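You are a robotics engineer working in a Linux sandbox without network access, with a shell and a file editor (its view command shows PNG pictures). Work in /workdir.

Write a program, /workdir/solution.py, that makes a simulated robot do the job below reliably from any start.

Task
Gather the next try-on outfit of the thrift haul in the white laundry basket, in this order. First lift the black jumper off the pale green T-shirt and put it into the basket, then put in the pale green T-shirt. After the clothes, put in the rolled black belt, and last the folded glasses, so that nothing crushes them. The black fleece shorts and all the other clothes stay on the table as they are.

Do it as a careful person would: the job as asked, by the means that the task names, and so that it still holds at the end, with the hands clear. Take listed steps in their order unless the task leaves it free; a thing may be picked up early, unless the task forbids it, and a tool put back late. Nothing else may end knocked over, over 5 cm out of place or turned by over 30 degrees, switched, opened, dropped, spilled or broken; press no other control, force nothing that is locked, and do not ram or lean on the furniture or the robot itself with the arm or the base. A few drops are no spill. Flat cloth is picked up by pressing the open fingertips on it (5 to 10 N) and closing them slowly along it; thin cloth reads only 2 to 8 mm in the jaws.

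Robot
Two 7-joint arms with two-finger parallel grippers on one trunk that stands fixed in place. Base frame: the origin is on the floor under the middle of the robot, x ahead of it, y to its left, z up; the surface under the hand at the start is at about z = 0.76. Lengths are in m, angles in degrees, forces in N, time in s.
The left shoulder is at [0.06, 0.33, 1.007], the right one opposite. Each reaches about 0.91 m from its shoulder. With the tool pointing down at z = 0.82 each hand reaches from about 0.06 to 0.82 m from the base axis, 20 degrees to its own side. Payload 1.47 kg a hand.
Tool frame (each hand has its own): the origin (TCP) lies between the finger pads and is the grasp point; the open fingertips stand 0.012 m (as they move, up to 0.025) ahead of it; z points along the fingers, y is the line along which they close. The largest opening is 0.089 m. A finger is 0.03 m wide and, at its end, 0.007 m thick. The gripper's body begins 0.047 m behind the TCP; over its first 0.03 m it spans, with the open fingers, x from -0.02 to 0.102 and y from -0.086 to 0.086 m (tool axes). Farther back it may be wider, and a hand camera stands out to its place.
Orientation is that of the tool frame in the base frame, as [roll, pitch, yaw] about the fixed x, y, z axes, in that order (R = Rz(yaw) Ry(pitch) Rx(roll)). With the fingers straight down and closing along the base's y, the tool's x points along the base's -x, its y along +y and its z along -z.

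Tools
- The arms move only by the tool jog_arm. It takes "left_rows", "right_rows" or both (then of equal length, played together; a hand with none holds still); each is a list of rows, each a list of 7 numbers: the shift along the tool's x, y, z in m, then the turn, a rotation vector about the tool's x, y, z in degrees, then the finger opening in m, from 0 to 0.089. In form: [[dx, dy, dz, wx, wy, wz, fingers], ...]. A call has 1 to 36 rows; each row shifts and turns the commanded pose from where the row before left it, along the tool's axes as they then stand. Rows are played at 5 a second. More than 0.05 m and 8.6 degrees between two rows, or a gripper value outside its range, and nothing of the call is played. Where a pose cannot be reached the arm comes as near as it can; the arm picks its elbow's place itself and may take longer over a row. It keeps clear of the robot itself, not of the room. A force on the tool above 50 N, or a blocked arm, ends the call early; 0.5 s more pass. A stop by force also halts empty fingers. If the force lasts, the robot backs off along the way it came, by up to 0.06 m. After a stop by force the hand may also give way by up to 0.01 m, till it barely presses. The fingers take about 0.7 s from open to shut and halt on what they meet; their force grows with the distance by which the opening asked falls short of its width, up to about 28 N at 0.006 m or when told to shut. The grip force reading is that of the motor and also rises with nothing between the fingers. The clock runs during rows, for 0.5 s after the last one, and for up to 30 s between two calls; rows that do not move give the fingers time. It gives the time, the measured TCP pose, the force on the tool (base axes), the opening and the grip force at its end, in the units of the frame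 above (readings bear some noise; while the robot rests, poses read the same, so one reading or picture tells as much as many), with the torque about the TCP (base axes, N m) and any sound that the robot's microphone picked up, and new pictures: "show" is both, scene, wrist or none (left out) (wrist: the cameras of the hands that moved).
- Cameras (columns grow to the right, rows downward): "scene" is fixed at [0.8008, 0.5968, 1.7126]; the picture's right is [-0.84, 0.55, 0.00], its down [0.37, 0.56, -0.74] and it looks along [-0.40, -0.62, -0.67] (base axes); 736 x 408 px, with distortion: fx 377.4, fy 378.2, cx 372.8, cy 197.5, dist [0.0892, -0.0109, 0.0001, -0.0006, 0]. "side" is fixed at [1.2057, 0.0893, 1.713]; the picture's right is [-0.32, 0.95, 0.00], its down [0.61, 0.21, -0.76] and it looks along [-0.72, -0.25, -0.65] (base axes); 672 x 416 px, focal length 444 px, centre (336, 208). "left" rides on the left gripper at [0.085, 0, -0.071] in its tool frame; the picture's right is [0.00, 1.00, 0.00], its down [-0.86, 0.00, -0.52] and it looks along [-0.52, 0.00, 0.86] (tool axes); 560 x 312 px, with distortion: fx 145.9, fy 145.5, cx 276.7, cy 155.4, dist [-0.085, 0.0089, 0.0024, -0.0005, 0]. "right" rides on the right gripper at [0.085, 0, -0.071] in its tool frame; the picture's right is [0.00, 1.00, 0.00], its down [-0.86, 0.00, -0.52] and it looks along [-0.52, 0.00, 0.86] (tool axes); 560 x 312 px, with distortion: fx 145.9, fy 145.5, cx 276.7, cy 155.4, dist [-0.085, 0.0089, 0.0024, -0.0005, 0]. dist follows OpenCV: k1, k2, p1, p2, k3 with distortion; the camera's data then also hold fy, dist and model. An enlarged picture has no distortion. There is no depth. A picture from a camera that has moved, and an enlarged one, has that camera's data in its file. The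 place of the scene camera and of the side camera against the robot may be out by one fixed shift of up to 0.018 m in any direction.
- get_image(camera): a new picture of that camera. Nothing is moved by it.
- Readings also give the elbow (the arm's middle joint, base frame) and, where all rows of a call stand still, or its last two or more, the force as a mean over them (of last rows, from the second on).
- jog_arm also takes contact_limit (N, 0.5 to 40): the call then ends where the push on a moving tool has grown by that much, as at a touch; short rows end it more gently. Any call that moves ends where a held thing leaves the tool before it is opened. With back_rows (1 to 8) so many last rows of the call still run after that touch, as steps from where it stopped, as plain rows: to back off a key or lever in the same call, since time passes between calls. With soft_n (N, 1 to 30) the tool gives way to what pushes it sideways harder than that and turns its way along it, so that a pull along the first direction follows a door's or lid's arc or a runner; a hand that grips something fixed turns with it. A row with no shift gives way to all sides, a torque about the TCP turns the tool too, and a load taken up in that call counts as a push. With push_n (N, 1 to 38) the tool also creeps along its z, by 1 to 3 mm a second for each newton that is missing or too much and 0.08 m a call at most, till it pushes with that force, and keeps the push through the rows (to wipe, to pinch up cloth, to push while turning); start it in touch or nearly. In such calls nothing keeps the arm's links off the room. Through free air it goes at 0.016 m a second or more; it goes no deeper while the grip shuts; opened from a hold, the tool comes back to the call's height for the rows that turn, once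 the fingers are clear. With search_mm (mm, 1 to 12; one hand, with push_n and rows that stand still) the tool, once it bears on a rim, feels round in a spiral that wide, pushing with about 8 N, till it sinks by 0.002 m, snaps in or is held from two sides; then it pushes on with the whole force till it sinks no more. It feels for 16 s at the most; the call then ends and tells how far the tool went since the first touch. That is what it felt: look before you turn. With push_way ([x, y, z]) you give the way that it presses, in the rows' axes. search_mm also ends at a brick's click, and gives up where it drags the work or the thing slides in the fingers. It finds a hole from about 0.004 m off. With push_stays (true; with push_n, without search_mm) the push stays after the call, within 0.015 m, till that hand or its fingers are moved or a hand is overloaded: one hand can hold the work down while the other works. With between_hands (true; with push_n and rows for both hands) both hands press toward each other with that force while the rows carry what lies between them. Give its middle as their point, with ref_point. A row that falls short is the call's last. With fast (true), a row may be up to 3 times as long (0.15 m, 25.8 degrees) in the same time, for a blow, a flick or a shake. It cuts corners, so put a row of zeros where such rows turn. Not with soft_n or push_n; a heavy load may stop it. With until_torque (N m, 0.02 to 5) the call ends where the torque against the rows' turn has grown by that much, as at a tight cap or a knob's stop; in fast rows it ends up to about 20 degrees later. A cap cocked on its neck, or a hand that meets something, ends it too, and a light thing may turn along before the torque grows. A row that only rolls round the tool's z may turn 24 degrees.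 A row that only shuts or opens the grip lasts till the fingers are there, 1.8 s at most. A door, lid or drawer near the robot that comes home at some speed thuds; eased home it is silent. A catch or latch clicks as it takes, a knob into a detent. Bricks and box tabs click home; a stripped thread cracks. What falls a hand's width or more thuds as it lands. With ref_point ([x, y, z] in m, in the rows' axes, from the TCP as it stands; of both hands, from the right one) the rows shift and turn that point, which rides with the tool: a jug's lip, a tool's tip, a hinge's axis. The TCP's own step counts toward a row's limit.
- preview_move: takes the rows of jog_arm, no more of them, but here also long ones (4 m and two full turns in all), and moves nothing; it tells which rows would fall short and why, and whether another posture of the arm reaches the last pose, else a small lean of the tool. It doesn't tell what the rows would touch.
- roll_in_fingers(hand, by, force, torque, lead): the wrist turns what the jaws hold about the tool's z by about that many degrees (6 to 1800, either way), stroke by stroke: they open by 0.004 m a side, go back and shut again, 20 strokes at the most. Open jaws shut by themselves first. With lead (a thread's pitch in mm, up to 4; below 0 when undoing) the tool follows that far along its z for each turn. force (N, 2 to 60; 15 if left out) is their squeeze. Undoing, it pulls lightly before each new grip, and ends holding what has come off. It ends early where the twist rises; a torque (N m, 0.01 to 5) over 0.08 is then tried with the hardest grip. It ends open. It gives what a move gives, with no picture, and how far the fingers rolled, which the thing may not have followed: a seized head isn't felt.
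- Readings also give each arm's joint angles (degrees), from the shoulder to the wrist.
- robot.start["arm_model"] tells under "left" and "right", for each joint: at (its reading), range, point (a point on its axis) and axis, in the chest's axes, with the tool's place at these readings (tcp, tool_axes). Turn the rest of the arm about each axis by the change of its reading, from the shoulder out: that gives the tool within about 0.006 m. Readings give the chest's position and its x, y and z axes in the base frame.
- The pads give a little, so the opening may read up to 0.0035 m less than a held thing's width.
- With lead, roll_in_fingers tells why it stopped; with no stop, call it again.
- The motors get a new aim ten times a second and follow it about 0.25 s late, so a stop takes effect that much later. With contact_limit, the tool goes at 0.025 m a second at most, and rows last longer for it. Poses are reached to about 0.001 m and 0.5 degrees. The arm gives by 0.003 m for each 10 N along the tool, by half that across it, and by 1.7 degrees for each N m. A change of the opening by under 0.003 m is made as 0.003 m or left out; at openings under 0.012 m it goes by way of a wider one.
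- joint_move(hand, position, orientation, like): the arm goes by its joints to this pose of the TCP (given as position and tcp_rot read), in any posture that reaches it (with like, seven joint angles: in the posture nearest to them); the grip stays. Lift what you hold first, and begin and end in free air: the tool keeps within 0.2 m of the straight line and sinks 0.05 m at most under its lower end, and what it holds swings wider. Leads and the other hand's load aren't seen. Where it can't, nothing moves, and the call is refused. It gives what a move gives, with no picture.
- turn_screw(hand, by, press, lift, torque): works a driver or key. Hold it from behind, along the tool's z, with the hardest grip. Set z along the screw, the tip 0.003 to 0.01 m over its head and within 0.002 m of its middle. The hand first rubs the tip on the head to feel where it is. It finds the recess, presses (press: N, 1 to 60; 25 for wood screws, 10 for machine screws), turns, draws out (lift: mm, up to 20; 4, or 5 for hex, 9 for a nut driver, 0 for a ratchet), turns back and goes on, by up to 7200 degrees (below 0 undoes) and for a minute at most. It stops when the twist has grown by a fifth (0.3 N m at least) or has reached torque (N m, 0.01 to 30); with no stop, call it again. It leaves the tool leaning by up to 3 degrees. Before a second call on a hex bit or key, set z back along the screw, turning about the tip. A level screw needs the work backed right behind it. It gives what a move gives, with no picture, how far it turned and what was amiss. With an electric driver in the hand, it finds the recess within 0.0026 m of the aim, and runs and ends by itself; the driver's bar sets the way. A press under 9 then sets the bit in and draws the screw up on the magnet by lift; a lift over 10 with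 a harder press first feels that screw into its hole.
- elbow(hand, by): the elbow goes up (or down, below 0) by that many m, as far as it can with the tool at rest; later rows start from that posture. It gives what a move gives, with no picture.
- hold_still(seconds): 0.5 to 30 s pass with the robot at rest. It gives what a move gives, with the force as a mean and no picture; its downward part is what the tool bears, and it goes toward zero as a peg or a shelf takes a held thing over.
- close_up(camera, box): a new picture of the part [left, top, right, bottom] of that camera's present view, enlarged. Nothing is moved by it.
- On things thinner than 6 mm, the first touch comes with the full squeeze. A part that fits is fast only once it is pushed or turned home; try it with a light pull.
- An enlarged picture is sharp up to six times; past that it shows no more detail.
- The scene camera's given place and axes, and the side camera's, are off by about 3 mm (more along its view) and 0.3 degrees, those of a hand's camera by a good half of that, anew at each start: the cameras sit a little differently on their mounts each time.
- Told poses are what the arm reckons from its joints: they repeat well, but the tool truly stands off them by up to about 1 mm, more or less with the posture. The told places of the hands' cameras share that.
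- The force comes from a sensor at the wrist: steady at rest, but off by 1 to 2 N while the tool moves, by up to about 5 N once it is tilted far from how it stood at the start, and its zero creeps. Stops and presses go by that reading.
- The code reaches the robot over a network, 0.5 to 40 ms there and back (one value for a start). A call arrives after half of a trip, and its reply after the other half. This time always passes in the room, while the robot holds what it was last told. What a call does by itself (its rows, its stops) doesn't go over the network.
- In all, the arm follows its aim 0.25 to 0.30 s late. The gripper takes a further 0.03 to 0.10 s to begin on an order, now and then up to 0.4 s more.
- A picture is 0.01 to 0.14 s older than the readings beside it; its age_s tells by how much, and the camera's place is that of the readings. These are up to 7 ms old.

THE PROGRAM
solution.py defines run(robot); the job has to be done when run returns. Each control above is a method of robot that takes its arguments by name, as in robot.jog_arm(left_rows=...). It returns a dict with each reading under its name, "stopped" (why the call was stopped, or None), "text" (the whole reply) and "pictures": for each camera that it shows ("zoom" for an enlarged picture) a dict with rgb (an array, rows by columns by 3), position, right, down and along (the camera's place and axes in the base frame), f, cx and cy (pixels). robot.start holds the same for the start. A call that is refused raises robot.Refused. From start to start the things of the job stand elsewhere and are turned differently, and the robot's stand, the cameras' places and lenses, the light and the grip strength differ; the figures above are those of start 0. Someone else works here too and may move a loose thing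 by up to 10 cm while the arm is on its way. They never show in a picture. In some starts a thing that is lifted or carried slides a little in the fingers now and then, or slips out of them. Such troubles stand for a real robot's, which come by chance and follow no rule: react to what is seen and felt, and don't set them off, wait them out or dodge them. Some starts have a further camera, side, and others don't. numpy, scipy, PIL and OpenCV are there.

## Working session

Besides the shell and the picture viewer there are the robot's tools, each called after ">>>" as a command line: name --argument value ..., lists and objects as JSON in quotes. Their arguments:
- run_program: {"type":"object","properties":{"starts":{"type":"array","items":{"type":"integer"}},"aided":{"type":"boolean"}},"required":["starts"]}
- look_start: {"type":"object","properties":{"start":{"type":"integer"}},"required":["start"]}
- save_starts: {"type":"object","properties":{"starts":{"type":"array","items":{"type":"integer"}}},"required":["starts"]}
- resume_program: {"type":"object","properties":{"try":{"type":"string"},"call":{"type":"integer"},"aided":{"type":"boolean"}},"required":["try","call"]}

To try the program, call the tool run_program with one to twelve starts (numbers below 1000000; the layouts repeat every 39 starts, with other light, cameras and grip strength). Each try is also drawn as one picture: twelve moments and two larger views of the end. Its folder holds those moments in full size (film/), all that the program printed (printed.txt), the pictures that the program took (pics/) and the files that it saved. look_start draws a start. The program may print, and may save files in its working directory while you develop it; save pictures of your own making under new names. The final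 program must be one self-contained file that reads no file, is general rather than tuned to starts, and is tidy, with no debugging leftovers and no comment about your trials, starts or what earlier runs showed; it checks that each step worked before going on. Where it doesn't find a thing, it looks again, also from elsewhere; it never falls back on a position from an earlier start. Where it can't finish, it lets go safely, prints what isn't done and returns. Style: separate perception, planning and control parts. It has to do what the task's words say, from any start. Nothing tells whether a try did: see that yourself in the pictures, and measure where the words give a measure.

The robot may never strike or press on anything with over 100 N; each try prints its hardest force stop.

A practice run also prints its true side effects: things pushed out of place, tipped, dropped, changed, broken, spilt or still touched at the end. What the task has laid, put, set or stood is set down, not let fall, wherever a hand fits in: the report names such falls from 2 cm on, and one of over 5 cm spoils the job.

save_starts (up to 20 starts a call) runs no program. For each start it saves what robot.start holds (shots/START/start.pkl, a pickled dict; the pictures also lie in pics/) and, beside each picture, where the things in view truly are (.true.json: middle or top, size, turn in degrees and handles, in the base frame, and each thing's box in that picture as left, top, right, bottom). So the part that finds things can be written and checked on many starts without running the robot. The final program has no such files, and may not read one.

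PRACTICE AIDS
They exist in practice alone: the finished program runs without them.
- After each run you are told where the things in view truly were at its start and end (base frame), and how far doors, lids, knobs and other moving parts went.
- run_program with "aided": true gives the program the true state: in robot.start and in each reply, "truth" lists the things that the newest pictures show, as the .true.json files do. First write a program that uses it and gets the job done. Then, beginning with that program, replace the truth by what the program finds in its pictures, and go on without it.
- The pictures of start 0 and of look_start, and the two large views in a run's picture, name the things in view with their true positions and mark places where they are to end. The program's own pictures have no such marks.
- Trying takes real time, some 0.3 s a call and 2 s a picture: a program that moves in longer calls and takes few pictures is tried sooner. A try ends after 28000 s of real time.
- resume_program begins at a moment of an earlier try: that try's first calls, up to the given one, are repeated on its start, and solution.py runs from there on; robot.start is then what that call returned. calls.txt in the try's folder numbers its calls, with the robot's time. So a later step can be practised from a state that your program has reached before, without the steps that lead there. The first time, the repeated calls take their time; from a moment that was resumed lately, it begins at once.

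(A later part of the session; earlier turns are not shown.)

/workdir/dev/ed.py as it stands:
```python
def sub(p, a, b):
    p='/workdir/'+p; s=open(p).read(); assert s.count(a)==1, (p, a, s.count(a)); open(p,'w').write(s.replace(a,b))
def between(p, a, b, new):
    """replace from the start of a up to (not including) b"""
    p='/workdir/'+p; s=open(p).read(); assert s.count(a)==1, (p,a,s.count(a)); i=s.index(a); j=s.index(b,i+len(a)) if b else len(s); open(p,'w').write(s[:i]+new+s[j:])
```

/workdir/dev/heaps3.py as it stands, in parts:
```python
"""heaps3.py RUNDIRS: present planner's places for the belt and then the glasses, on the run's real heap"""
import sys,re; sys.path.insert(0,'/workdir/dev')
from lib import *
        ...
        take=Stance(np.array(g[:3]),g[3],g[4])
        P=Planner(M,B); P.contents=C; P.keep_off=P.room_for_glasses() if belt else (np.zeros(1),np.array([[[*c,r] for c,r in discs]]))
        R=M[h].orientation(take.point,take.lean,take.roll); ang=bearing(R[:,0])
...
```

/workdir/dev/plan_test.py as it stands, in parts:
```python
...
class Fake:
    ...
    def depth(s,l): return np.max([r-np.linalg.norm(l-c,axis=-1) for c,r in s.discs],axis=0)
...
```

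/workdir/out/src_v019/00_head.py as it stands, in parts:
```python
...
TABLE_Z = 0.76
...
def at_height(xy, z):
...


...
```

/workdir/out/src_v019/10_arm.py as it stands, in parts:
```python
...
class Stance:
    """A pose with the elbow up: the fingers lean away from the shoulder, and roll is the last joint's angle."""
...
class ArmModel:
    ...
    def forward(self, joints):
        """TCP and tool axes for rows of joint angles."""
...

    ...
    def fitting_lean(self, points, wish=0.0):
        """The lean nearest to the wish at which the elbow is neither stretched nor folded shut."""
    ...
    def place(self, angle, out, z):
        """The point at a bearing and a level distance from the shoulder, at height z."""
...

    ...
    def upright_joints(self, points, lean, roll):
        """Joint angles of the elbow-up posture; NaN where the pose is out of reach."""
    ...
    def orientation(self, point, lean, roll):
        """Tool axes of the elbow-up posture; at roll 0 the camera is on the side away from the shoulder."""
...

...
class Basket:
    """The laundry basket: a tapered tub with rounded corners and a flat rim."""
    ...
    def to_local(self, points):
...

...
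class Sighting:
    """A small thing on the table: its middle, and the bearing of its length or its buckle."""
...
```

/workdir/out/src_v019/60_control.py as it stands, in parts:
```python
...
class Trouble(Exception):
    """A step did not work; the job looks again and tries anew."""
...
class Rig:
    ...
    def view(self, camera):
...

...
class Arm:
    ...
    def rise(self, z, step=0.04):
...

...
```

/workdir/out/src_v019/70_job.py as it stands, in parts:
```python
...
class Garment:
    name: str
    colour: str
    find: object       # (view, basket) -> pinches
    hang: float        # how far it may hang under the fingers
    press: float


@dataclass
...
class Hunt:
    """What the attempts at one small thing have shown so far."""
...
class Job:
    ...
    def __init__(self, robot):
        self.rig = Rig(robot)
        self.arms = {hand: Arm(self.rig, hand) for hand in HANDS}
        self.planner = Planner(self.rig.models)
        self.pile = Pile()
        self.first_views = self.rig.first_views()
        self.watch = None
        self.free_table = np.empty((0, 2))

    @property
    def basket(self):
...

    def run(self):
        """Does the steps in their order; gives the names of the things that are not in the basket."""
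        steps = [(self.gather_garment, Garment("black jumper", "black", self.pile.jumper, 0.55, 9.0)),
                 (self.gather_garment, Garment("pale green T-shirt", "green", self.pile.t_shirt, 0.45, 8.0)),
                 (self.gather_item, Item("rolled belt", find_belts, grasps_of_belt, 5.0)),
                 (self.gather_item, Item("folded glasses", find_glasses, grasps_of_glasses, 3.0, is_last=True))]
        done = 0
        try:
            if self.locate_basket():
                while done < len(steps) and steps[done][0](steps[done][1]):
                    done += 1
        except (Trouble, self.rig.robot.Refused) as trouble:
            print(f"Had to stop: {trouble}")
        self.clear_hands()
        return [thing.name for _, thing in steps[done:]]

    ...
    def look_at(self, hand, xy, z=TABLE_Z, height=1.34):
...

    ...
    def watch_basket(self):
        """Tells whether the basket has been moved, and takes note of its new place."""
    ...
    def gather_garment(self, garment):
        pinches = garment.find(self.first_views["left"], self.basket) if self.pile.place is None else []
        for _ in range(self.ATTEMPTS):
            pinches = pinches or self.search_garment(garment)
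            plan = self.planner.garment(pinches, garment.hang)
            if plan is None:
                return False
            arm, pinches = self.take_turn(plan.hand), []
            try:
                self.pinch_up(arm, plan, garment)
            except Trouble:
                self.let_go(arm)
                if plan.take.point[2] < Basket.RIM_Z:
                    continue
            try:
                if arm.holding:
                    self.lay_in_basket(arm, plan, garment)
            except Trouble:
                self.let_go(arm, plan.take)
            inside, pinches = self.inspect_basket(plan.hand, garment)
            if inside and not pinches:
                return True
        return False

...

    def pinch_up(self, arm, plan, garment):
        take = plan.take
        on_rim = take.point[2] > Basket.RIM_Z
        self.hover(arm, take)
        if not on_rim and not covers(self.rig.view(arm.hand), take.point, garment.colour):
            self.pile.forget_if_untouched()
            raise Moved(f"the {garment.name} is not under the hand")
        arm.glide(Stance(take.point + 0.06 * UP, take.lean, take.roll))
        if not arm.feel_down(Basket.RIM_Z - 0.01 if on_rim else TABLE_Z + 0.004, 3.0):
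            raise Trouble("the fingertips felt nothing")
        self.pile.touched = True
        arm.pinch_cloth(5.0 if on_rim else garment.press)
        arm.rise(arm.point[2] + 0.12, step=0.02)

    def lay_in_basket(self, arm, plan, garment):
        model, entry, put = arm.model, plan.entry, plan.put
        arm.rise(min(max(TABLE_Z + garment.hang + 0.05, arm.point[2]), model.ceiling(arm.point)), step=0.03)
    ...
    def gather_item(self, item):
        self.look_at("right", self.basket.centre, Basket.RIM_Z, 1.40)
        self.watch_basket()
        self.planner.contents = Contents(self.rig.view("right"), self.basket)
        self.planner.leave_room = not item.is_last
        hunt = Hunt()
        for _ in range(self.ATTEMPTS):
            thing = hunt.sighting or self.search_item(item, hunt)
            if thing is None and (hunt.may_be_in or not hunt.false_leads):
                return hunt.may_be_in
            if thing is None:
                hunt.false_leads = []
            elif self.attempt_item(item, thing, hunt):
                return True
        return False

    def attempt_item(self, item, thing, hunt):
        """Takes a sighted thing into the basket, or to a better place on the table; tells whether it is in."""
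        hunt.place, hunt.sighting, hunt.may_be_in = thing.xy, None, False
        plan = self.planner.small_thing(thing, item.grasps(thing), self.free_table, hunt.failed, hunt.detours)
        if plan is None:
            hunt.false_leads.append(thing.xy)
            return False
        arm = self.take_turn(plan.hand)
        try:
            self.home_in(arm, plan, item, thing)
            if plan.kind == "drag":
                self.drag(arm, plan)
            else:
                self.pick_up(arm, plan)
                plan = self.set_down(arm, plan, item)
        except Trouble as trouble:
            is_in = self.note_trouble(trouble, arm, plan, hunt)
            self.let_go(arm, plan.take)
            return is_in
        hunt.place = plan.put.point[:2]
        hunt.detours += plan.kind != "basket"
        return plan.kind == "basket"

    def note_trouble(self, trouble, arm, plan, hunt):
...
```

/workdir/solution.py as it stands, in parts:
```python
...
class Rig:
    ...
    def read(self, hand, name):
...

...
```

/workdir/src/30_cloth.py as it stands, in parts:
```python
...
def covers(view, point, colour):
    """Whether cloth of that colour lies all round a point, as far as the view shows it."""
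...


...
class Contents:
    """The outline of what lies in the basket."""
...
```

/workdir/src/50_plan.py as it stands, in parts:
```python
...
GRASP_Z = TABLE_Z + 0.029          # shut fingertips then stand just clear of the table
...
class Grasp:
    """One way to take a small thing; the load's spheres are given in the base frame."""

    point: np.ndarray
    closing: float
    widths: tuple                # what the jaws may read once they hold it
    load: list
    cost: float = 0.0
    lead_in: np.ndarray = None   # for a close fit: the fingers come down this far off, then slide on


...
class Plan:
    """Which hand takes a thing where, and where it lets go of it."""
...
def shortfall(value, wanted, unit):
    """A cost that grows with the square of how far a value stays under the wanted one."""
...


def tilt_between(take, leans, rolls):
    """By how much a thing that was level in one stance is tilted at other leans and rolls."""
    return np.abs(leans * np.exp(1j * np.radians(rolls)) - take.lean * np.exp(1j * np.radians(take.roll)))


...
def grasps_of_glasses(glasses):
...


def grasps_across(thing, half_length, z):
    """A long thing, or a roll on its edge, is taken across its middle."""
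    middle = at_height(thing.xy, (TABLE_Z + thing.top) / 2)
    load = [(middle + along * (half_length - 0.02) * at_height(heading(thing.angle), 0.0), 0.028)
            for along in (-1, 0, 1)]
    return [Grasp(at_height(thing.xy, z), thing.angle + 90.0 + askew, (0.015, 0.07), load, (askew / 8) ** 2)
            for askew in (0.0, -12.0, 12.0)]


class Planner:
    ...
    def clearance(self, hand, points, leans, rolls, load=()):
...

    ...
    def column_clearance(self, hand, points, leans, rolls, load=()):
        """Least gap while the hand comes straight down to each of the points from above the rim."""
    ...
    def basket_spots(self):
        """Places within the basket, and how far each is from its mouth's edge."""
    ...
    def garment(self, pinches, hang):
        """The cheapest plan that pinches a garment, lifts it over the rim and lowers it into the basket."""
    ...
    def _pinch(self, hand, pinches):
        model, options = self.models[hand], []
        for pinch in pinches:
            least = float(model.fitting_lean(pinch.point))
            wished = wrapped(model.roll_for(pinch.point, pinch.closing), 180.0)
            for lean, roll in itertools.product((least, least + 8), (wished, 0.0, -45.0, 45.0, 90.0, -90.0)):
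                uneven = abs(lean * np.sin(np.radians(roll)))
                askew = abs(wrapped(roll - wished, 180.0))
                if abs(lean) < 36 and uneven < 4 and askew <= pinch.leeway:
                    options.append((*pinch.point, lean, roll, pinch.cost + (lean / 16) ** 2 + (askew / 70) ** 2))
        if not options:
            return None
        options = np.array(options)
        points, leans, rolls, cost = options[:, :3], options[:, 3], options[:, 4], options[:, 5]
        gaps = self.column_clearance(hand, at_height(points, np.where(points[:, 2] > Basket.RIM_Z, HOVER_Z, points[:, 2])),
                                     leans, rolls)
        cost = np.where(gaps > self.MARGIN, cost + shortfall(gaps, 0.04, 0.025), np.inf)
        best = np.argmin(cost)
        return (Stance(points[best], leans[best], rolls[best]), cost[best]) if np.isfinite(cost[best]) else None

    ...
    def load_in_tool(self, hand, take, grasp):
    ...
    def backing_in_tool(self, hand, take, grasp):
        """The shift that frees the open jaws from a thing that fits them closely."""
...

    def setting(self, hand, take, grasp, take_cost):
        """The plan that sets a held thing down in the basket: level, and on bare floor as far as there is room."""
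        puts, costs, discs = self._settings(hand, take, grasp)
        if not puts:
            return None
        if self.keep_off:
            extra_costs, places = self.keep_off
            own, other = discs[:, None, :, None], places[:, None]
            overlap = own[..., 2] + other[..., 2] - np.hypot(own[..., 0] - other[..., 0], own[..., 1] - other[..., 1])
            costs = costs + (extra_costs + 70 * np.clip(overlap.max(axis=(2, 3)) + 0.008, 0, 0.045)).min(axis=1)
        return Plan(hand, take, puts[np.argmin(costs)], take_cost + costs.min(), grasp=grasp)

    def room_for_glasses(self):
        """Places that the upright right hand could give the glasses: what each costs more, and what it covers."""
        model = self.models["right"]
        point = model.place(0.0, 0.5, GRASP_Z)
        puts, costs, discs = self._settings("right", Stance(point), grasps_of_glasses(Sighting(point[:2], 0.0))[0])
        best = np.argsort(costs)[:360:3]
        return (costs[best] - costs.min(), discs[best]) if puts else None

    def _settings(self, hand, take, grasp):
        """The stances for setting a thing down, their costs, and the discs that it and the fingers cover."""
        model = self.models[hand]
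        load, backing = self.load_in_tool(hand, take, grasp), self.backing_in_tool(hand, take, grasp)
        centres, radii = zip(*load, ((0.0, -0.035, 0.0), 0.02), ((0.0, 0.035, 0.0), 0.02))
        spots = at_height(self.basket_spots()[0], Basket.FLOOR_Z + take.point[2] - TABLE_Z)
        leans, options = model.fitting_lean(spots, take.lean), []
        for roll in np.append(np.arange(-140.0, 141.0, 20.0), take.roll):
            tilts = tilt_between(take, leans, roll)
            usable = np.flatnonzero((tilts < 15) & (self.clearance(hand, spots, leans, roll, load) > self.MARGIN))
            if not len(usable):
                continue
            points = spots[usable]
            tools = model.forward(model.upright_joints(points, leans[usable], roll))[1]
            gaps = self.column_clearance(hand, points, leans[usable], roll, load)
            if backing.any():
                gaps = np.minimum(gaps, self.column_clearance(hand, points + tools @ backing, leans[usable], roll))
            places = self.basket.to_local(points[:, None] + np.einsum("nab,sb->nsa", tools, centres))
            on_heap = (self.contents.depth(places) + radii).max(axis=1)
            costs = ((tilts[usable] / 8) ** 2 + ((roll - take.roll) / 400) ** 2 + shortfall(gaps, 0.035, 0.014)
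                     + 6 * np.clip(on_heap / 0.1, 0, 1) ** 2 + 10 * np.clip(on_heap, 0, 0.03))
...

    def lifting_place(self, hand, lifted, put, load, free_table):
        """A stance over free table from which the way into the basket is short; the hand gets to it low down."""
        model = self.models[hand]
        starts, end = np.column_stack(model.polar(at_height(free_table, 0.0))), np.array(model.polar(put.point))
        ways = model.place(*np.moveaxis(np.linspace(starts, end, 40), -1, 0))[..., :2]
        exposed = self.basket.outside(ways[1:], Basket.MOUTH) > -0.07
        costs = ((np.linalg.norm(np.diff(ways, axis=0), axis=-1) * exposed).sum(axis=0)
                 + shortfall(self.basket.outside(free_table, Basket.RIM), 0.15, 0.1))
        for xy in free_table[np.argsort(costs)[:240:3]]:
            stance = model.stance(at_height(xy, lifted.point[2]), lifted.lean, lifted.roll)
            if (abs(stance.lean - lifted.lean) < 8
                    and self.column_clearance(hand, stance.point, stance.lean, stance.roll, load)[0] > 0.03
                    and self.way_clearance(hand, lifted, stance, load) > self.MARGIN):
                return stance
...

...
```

View /workdir/out/a.png

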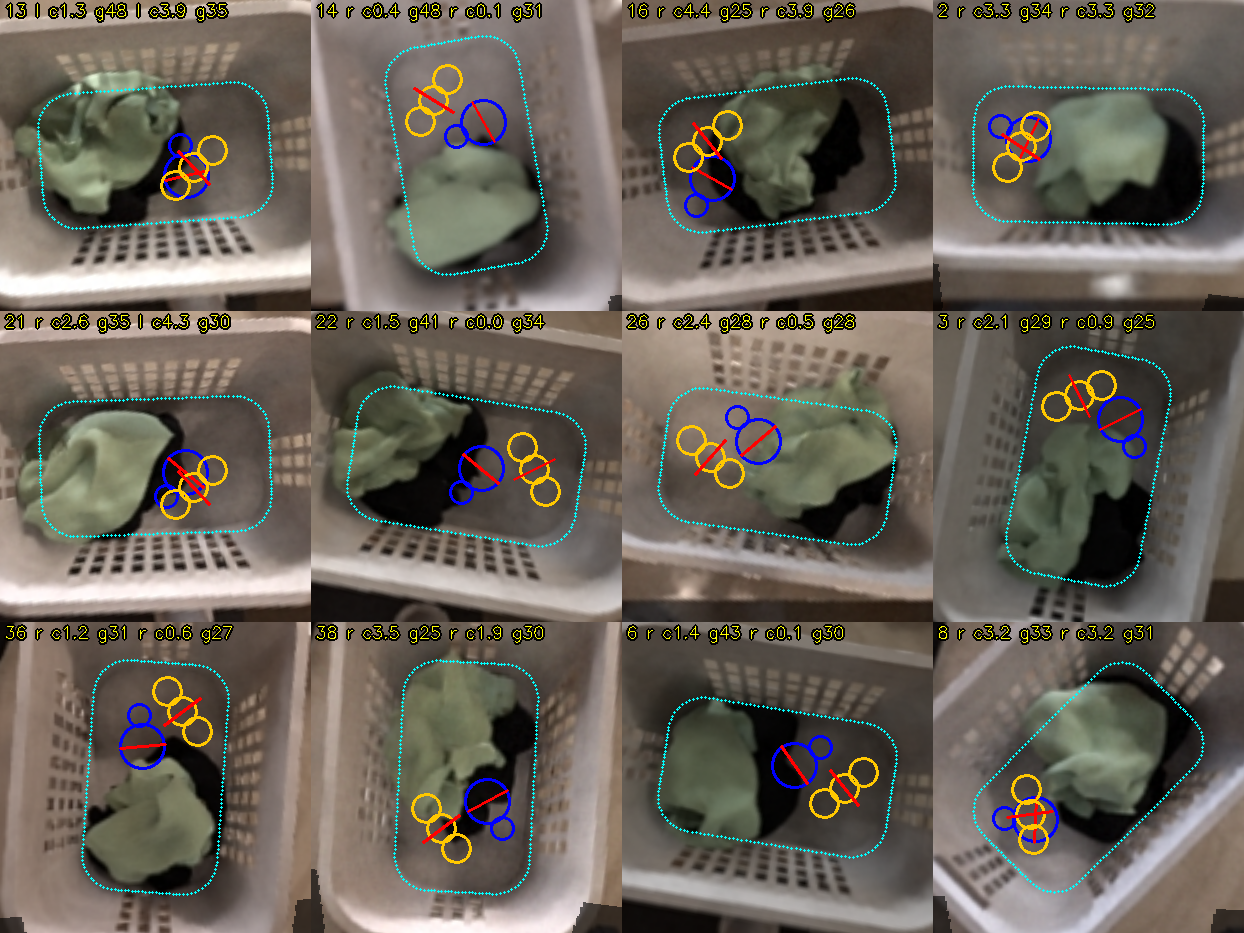

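```bash
cd /workdir && python3 - <<'E'
import sys; sys.path.insert(0,'/workdir/dev')
from ed import *
between('src/50_plan.py','''    def setting(self, hand''','''    def lifting_place''','''    def setting(self, hand, take, grasp, take_cost):
        """The plan that sets a held thing down in the basket: level, and on bare floor as far as there is room."""
        options = self._settings(hand, take, grasp)
        if not options:
            return None
        puts, efforts, crowding, discs = map(np.array, zip(*options))
        if self.keep_off:
            extra_costs, places = self.keep_off
            crowding += (extra_costs + clash(discs, places)).min(axis=1)
        best = np.argmin(efforts + crowding)
        return Plan(hand, take, puts[best], take_cost + efforts[best] + crowding[best] / 3, grasp=grasp)

    def keep_room_for_glasses(self):
        """Notes the places that the upright right hand could give the glasses."""
        point = self.models["right"].place(0.0, 0.5, GRASP_Z)
        options = self._settings("right", Stance(point), grasps_of_glasses(Sighting(point[:2], 0.0))[0])
        if options:
            _, efforts, crowding, discs = map(np.array, zip(*options))
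            costs = efforts + crowding
            best = np.argsort(costs)[:360:3]
            self.keep_off = costs[best] - costs.min(), discs[best]

    def note_laid(self, plan):
        """Notes the place that a thing has taken, for the next one to keep off it."""
        tool = self.models[plan.hand].orientation(plan.put.point, plan.put.lean, plan.put.roll)
        discs = [(*self.basket.to_local(plan.put.point + tool @ centre), radius)
                 for centre, radius in self.load_in_tool(plan.hand, plan.take, plan.grasp)]
        self.keep_off = np.zeros(1), np.array([discs])

    def _settings(self, hand, take, grasp):
        """Stances that set a thing down, each with its effort, its cost of lying on the heap, and what it covers."""
        model = self.models[hand]
        load, backing = self.load_in_tool(hand, take, grasp), self.backing_in_tool(hand, take, grasp)
        centres, radii = zip(*load, ((0.0, -0.035, 0.0), 0.02), ((0.0, 0.035, 0.0), 0.02))
        spots = at_height(self.basket_spots()[0], Basket.FLOOR_Z + take.point[2] - TABLE_Z)
        options = []
        for roll in np.append(np.arange(-140.0, 141.0, 20.0), take.roll):
            leans = model.fitting_lean(spots, take.lean)
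            tilts = tilt_between(take, leans, roll)
            usable = (tilts < 15) & (self.clearance(hand, spots, leans, roll, load) > self.MARGIN)
            if not usable.any():
                continue
            points, leans, tilts = spots[usable], leans[usable], tilts[usable]
            tools = model.forward(model.upright_joints(points, leans, roll))[1]
            gaps = self.column_clearance(hand, points, leans, roll, load)
            if backing.any():
                gaps = np.minimum(gaps, self.column_clearance(hand, points + tools @ backing, leans, roll))
            efforts = (tilts / 8) ** 2 + ((roll - take.roll) / 400) ** 2 + shortfall(gaps, 0.035, 0.014)
            places = self.basket.to_local(points[:, None] + np.einsum("nab,sb->nsa", tools, centres))
            on_heap = (self.contents.depth(places) + radii).max(axis=1)
            crowding = 6 * np.clip(on_heap / 0.1, 0, 1) ** 2 + 10 * np.clip(on_heap, 0, 0.03)
            options += [(Stance(points[i], leans[i], roll), efforts[i], crowding[i], np.column_stack([places[i], radii]))
                        for i in np.flatnonzero(gaps > self.MARGIN)]
        return options

''')
sub('src/50_plan.py','''def tilt_between''','''def clash(first, second):
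    """The cost of each pair of places, given as discs (x, y, radius): none if apart, and most if half on each other."""
    first, second = first[:, None, :, None], second[:, None]
    apart = np.hypot(first[..., 0] - second[..., 0], first[..., 1] - second[..., 1])
    overlap = (first[..., 2] + second[..., 2] - apart).max(axis=(2, 3))
    return 70 * np.clip(overlap + 0.008, 0, 0.045) - 0.6 * (apart[..., 0, 0] < 0.01)


def tilt_between''')
sub('src/50_plan.py','for along in (-1, 0, 1)]','for along in (0, -1, 1)]')
sub('src/50_plan.py','''"""One way to take a small thing; the load's spheres are given in the base frame."""''','''"""One way to take a small thing; the spheres that cover it are given in the base frame, the middle one first."""''')
sub('src/50_plan.py','(askew / 70) ** 2','(askew / 45) ** 2')
sub('src/70_job.py','''        self.look_at("right", self.basket.centre, Basket.RIM_Z, 1.40)
        self.watch_basket()
        self.planner.contents = Contents(self.rig.view("right"), self.basket)
        self.planner.leave_room = not item.is_last
        hunt = Hunt()
''','''        if not self.knows_contents:
            self.look_at("right", self.basket.centre, Basket.RIM_Z, 1.40)
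            self.watch_basket()
            self.planner.contents, self.planner.keep_off = Contents(self.rig.view("right"), self.basket), None
        if not item.is_last:
            self.planner.keep_room_for_glasses()
        hunt = Hunt()
''')
sub('src/70_job.py','''        hunt.detours += plan.kind != "basket"
        return plan.kind == "basket"
''','''        if plan.kind != "basket":
            hunt.detours += 1
            return False
        self.planner.note_laid(plan)
        self.knows_contents = True
        return True
''')
sub('src/70_job.py','''        self.free_table = np.empty((0, 2))
''','''        self.free_table = np.empty((0, 2))
        self.knows_contents = False
''')
sub('src/70_job.py','''    press: float
''','''    press: float
    firm: float        # a pinch that is thinner than this is apt to slip
''')
sub('src/70_job.py','0.55, 9.0))','0.55, 9.0, 0.006))')
sub('src/70_job.py','0.45, 8.0))','0.45, 8.0, 0.0025))')
sub('src/70_job.py','''        for _ in range(self.ATTEMPTS):
            pinches = pinches or''','''        for attempt in range(self.ATTEMPTS):
            pinches = pinches or''')
sub('src/70_job.py','self.pinch_up(arm, plan, garment)','self.pinch_up(arm, plan, garment, garment.firm if attempt < 2 else 0.0)')
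sub('src/70_job.py','def pinch_up(self, arm, plan, garment):','def pinch_up(self, arm, plan, garment, firm):')
sub('src/70_job.py','''        arm.rise(arm.point[2] + 0.12, step=0.02)
''','''        arm.rise(arm.point[2] + 0.12, step=0.02)
        if arm.width < firm and not on_rim:
            raise Trouble(f"the jaws hold too little of the {garment.name}")
''')
sub('dev/heaps3.py','P.keep_off=P.room_for_glasses() if belt else (np.zeros(1),np.array([[[*c,r] for c,r in discs]]))','P.keep_room_for_glasses() if belt else P.note_laid(pl)')
E
time python3 dev/heaps3.py runs/019_*; cat dev/plan_test.py
```

```text
"""plans every layout with a synthetic heap; draws the basket's contents"""
import sys,time; sys.path.insert(0,'/workdir/dev')
from lib import *
class Fake:
    def __init__(s): s.discs=[]
    def depth(s,l): return np.max([r-np.linalg.norm(l-c,axis=-1) for c,r in s.discs],axis=0)
ims=[]
for i in (STARTS if len(sys.argv)<2 else map(int,sys.argv[1:])):
    s=shot(i); T=truth(i); models={h:ArmModel(h,s) for h in HANDS}; P=Planner(models,tb(T)); B=P.basket
    c0=np.array(T['black jumper']['centre'][:2]); free=np.mgrid[-.25:.02:.02, -.12:.15:.02].reshape(2, -1).T + c0
    free=free[B.outside(free,Basket.RIM)>.1]
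    g=P.garment([Pinch(at_height(c0+d,.8),90.,(np.hypot(*d)/.05)**2) for d in np.mgrid[-.08:.05:.02,-.08:.03:.02].reshape(2,-1).T],.55); P.contents=Fake()
    hc=B.to_local(.6*g.put.point+.4*g.entry.point); hc[1]*=.5; P.contents.discs.append((hc,.145))
    o=['%s e%s p%s c%.1f'%(g.hand[0],np.round(100*B.to_local(g.entry.point)).astype(int),np.round(100*B.to_local(g.put.point)).astype(int),g.cost)]
    im=np.full((170,250,3),255,'u1'); px=lambda l:(int(125+500*l[0]),int(85-500*l[1]))
    cv2.polylines(im,[np.array([px(B.to_local(p)) for p in B.outline(Basket.FLOOR)[0]])],True,(0,0,0)); cv2.circle(im,px(hc),72,(0,150,0),1)
    for name in ('rolled belt','folded glasses'):
        t=T[name]; xy=ring(t) if 'belt' in name else np.array(t['centre'][:2]); G=grasps_of_belt if 'belt' in name else grasps_of_glasses
        th=Sighting(xy,t['yaw']); txt=''; P.leave_room='belt' in name
        for d in range(4):
            t0=time.time(); p=P.small_thing(th,G(th),free,(),d); dt=time.time()-t0
            txt+='%s%s%.1f '%(p.hand[0],{'basket':'','relay':'>','drag':'D'}[p.kind],p.cost) if p else 'NONE'
            if not p or p.kind=='basket': break
            m=models[p.hand]; turn=0 if p.kind=='drag' else bearing((m.orientation(p.put.point,p.put.lean,p.put.roll)@m.orientation(p.take.point,p.take.lean,p.take.roll).T)[:,0])
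            th=Sighting(p.put.point[:2],th.angle+turn)
        if p and p.kind=='basket':
            m=models[p.hand]; R=m.orientation(p.put.point,p.put.lean,p.put.roll); L=[(B.to_local(p.put.point+R@c),r) for c,r in P.load_in_tool(p.hand,p.take,p.grasp)]
            txt+='ov%.0f'%(100*max(P.contents.depth(c)+r for c,r in L))
            for c,r in L: cv2.circle(im,px(c),int(500*r),(0,0,255) if 'belt' in name else (255,0,0),1)
            P.contents.discs+=L
        o.append(txt)
    print(i,' | '.join(o),'%.1fs'%dt,flush=True); ims.append(lab(im,str(i)))
mont(ims,7,'/workdir/out/a.png')
real	0m16.985s
user	0m16.849s
sys	0m0.312s
```

View /workdir/out/a.png

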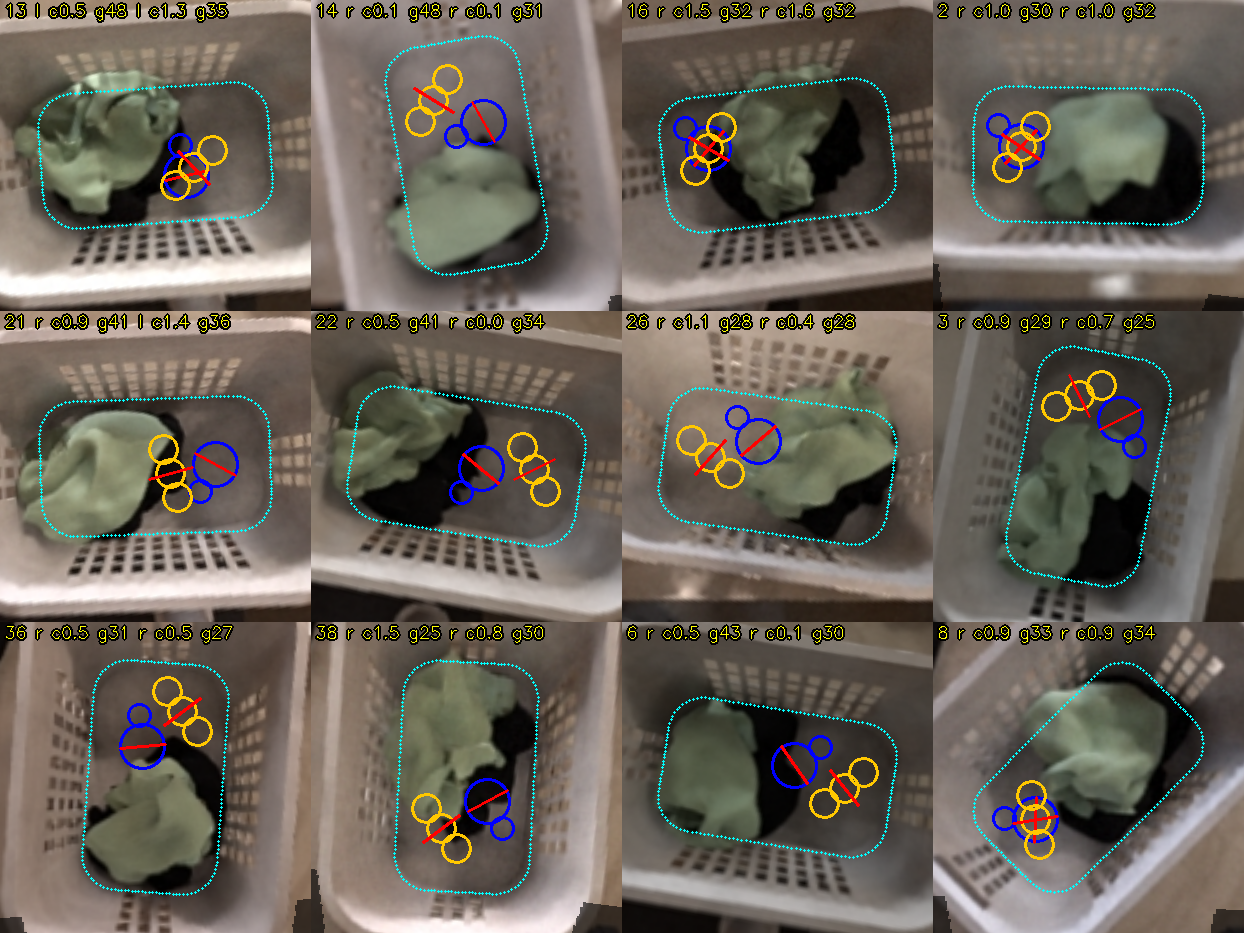

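```bash
cd /workdir && python3 - <<'E'
import sys; sys.path.insert(0,'/workdir/dev')
from ed import *
sub('dev/plan_test.py',"P.leave_room='belt' in name","'belt' in name and P.keep_room_for_glasses()")
sub('dev/plan_test.py',"P.contents.discs+=L","P.note_laid(p)")
E
python3 dev/plan_test.py | cut -c1-110
cat src/*.py dev/spy.py dev/trace.py dev/exp_edge.py > solution.py; python3 -c "import ast;ast.parse(open('solution.py').read())"
```

```text
0 l e[10  1] p[9 0] c0.0 | l>4.2 r1.1 ov5 | l>4.0 r0.1 ov-3 0.5s
1 r e[-9  0] p[-9  0] c0.0 | r1.0 ov0 | r0.5 ov-0 0.8s
2 r e[-9  0] p[-9  0] c3.6 | r0.9 ov4 | l>4.1 r0.9 ov-5 0.4s
3 r e[-9  0] p[-9  0] c1.1 | r1.2 ov1 | l>4.1 r0.6 ov-4 0.5s
4 l e[-12  -3] p[-9  0] c0.4 | r1.1 ov4 | l>4.1 r0.1 ov-4 0.4s
5 l e[14  3] p[10  0] c0.7 | r0.5 ov2 | l>4.0 r0.1 ov-5 0.4s
6 r e[-9  0] p[-9  0] c0.0 | l>5.1 r1.0 ov4 | l3.9 ov16 0.4s
7 l e[ 9 -1] p[9 0] c0.0 | r0.5 ov2 | l2.8 ov15 0.3s
8 r e[-9  0] p[-9  0] c0.9 | r0.9 ov-2 | r3.3 ov1 0.6s
9 r e[-9  0] p[-9  0] c0.9 | r0.9 ov4 | r0.6 ov-5 0.5s
10 l e[-9  0] p[-9  0] c0.0 | r0.5 ov1 | l2.1 ov12 0.2s
11 l e[-10   1] p[-9  0] c0.1 | r0.6 ov2 | l3.7 ov11 0.4s
12 l e[-9  0] p[-9  0] c0.0 | r1.1 ov1 | l2.6 ov16 0.6s
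13 l e[-9  0] p[-9  0] c0.0 | lD7.7 l0.8 ov4 | l1.2 ov4 0.7s
14 l e[14 -4] p[10 -1] c0.8 | r0.2 ov1 | l>4.1 r0.1 ov-4 0.5s
15 l e[-9  2] p[-9  0] c0.0 | l3.8 ov15 | l3.5 ov12 0.3s
16 r e[9 0] p[4 0] c2.0 | lD7.3 r1.0 ov-1 | r0.9 ov-0 0.8s
17 l e[9 0] p[9 0] c0.0 | r1.0 ov0 | r3.1 ov-1 0.8s
18 l e[12  1] p[9 0] c0.2 | r1.5 ov5 | r0.2 ov-4 0.8s
19 l e[-12  -3] p[-9  0] c0.4 | r1.4 ov5 | r2.0 ov-4 0.7s
20 l e[-9  0] p[-9  0] c0.0 | r1.3 ov0 | r0.3 ov-3 0.9s
21 l e[9 0] p[9 0] c0.0 | r1.0 ov4 | l1.7 ov4 0.7s
22 l e[-14  -5] p[-11  -2] c1.0 | l>4.5 r0.6 ov2 | l>4.0 r0.2 ov-5 0.5s
23 r e[-9  0] p[-9  0] c0.2 | r1.3 ov3 | r0.9 ov-5 0.5s
24 l e[12  3] p[9 0] c0.3 | l>4.0 r0.7 ov5 | r1.5 ov-5 0.4s
25 l e[10 -3] p[9 0] c0.2 | r0.7 ov1 | r0.5 ov-3 0.8s
26 r e[9 0] p[9 0] c0.9 | r1.0 ov4 | r0.7 ov-5 0.4s
27 l e[10  1] p[9 0] c0.0 | lD7.3 r0.9 ov5 | l3.9 ov11 0.7s
28 r e[9 0] p[9 0] c0.0 | r1.1 ov-2 | r1.0 ov-1 0.7s
29 l e[10 -2] p[9 0] c0.0 | r0.5 ov2 | l3.5 ov14 0.5s
30 l e[9 0] p[9 0] c0.0 | r1.0 ov4 | l2.2 ov16 0.5s
32 l e[12  1] p[9 0] c0.1 | l>4.0 r0.6 ov5 | l>4.0 r0.3 ov-4 0.6s
33 l e[10 -2] p[9 0] c0.0 | r0.8 ov2 | r0.4 ov-4 0.8s
34 l e[ 9 -2] p[9 0] c0.0 | r0.6 ov2 | l2.9 ov17 0.4s
35 l e[12 -3] p[9 0] c0.5 | l>4.2 r0.4 ov-0 | l>4.1 r0.5 ov-5 0.6s
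36 l e[12 -3] p[9 0] c0.3 | r0.5 ov1 | l>4.2 r0.5 ov-4 0.6s
37 r e[-9  0] p[-9  0] c0.0 | r0.9 ov-2 | r0.9 ov-2 0.4s
38 r e[0 0] p[6 0] c3.5 | r1.9 ov4 | l>4.1 r1.0 ov4 0.4s
39 l e[10  1] p[9 0] c0.0 | l>4.3 r1.0 ov3 | l>4.0 r0.7 ov-5 0.5s
```

```bash
cd /workdir && python3 - <<'E'
import sys; sys.path.insert(0,'/workdir/dev')
from ed import *
between('src/50_plan.py','''        puts, efforts, crowding, discs = map(np.array, zip(*options))
''','''    def keep_room_for''','''        puts, costs, discs = map(np.array, zip(*options))
        clashes = np.zeros(len(puts))
        if self.keep_off:
            extra_costs, places = self.keep_off
            clashes = (extra_costs + clash(discs, places)).min(axis=1)
        best = np.argmin(costs + clashes)
        return Plan(hand, take, puts[best], take_cost + costs[best] + clashes[best] / 3, grasp=grasp)

''')
sub('src/50_plan.py','''            _, efforts, crowding, discs = map(np.array, zip(*options))
            costs = efforts + crowding
''','''            _, costs, discs = map(np.array, zip(*options))
''')
sub('src/50_plan.py','''each with its effort, its cost of lying on the heap, and what it covers."""''','''each with its cost and the discs that the thing and the fingers cover."""''')
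between('src/50_plan.py','''            efforts = (tilts / 8)''','''        return options
''','''            places = self.basket.to_local(points[:, None] + np.einsum("nab,sb->nsa", tools, centres))
            on_heap = (self.contents.depth(places) + radii).max(axis=1)
            costs = ((tilts / 8) ** 2 + ((roll - take.roll) / 400) ** 2 + shortfall(gaps, 0.035, 0.014)
                     + 6 * np.clip(on_heap / 0.1, 0, 1) ** 2 + 10 * np.clip(on_heap, 0, 0.03))
            options += [(Stance(points[i], leans[i], roll), costs[i], np.column_stack([places[i], radii]))
                        for i in np.flatnonzero(gaps > self.MARGIN)]
''')
E
python3 dev/plan_test.py 6 7 10 11 12 15 27 29 30 34 38 8 17| cut -c1-110
cat src/*.py dev/spy.py dev/trace.py dev/exp_edge.py > solution.py; python3 -c "import ast;ast.parse(open('solution.py').read())"
```

```text
6 r e[-9  0] p[-9  0] c0.0 | l>5.1 r1.7 ov4 | l>4.2 r0.5 ov-4 0.6s
7 l e[ 9 -1] p[9 0] c0.0 | r0.8 ov2 | l>4.3 r0.5 ov-3 0.7s
10 l e[-9  0] p[-9  0] c0.0 | r0.6 ov1 | l>4.0 r0.4 ov-4 0.7s
11 l e[-10   1] p[-9  0] c0.1 | r0.8 ov2 | l>4.1 r0.5 ov-4 0.6s
12 l e[-9  0] p[-9  0] c0.0 | r1.3 ov1 | l>4.4 r1.0 ov-5 0.8s
15 l e[-9  2] p[-9  0] c0.0 | l>4.0 r0.5 ov0 | l>4.0 r0.3 ov-3 0.7s
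27 l e[10  1] p[9 0] c0.0 | lD7.3 r2.1 ov5 | l>4.1 r0.6 ov-3 0.5s
29 l e[10 -2] p[9 0] c0.0 | r0.7 ov2 | l>4.1 r0.5 ov-4 0.6s
30 l e[9 0] p[9 0] c0.0 | r1.8 ov4 | l>4.1 r0.6 ov-1 0.7s
34 l e[ 9 -2] p[9 0] c0.0 | r0.9 ov2 | l>4.1 r0.4 ov-3 0.7s
38 r e[0 0] p[6 0] c3.5 | r2.7 ov4 | l>4.1 r2.0 ov4 0.4s
8 r e[-9  0] p[-9  0] c0.9 | r0.9 ov-2 | r3.4 ov1 0.6s
17 l e[9 0] p[9 0] c0.0 | r1.0 ov0 | r3.1 ov-1 0.6s
```

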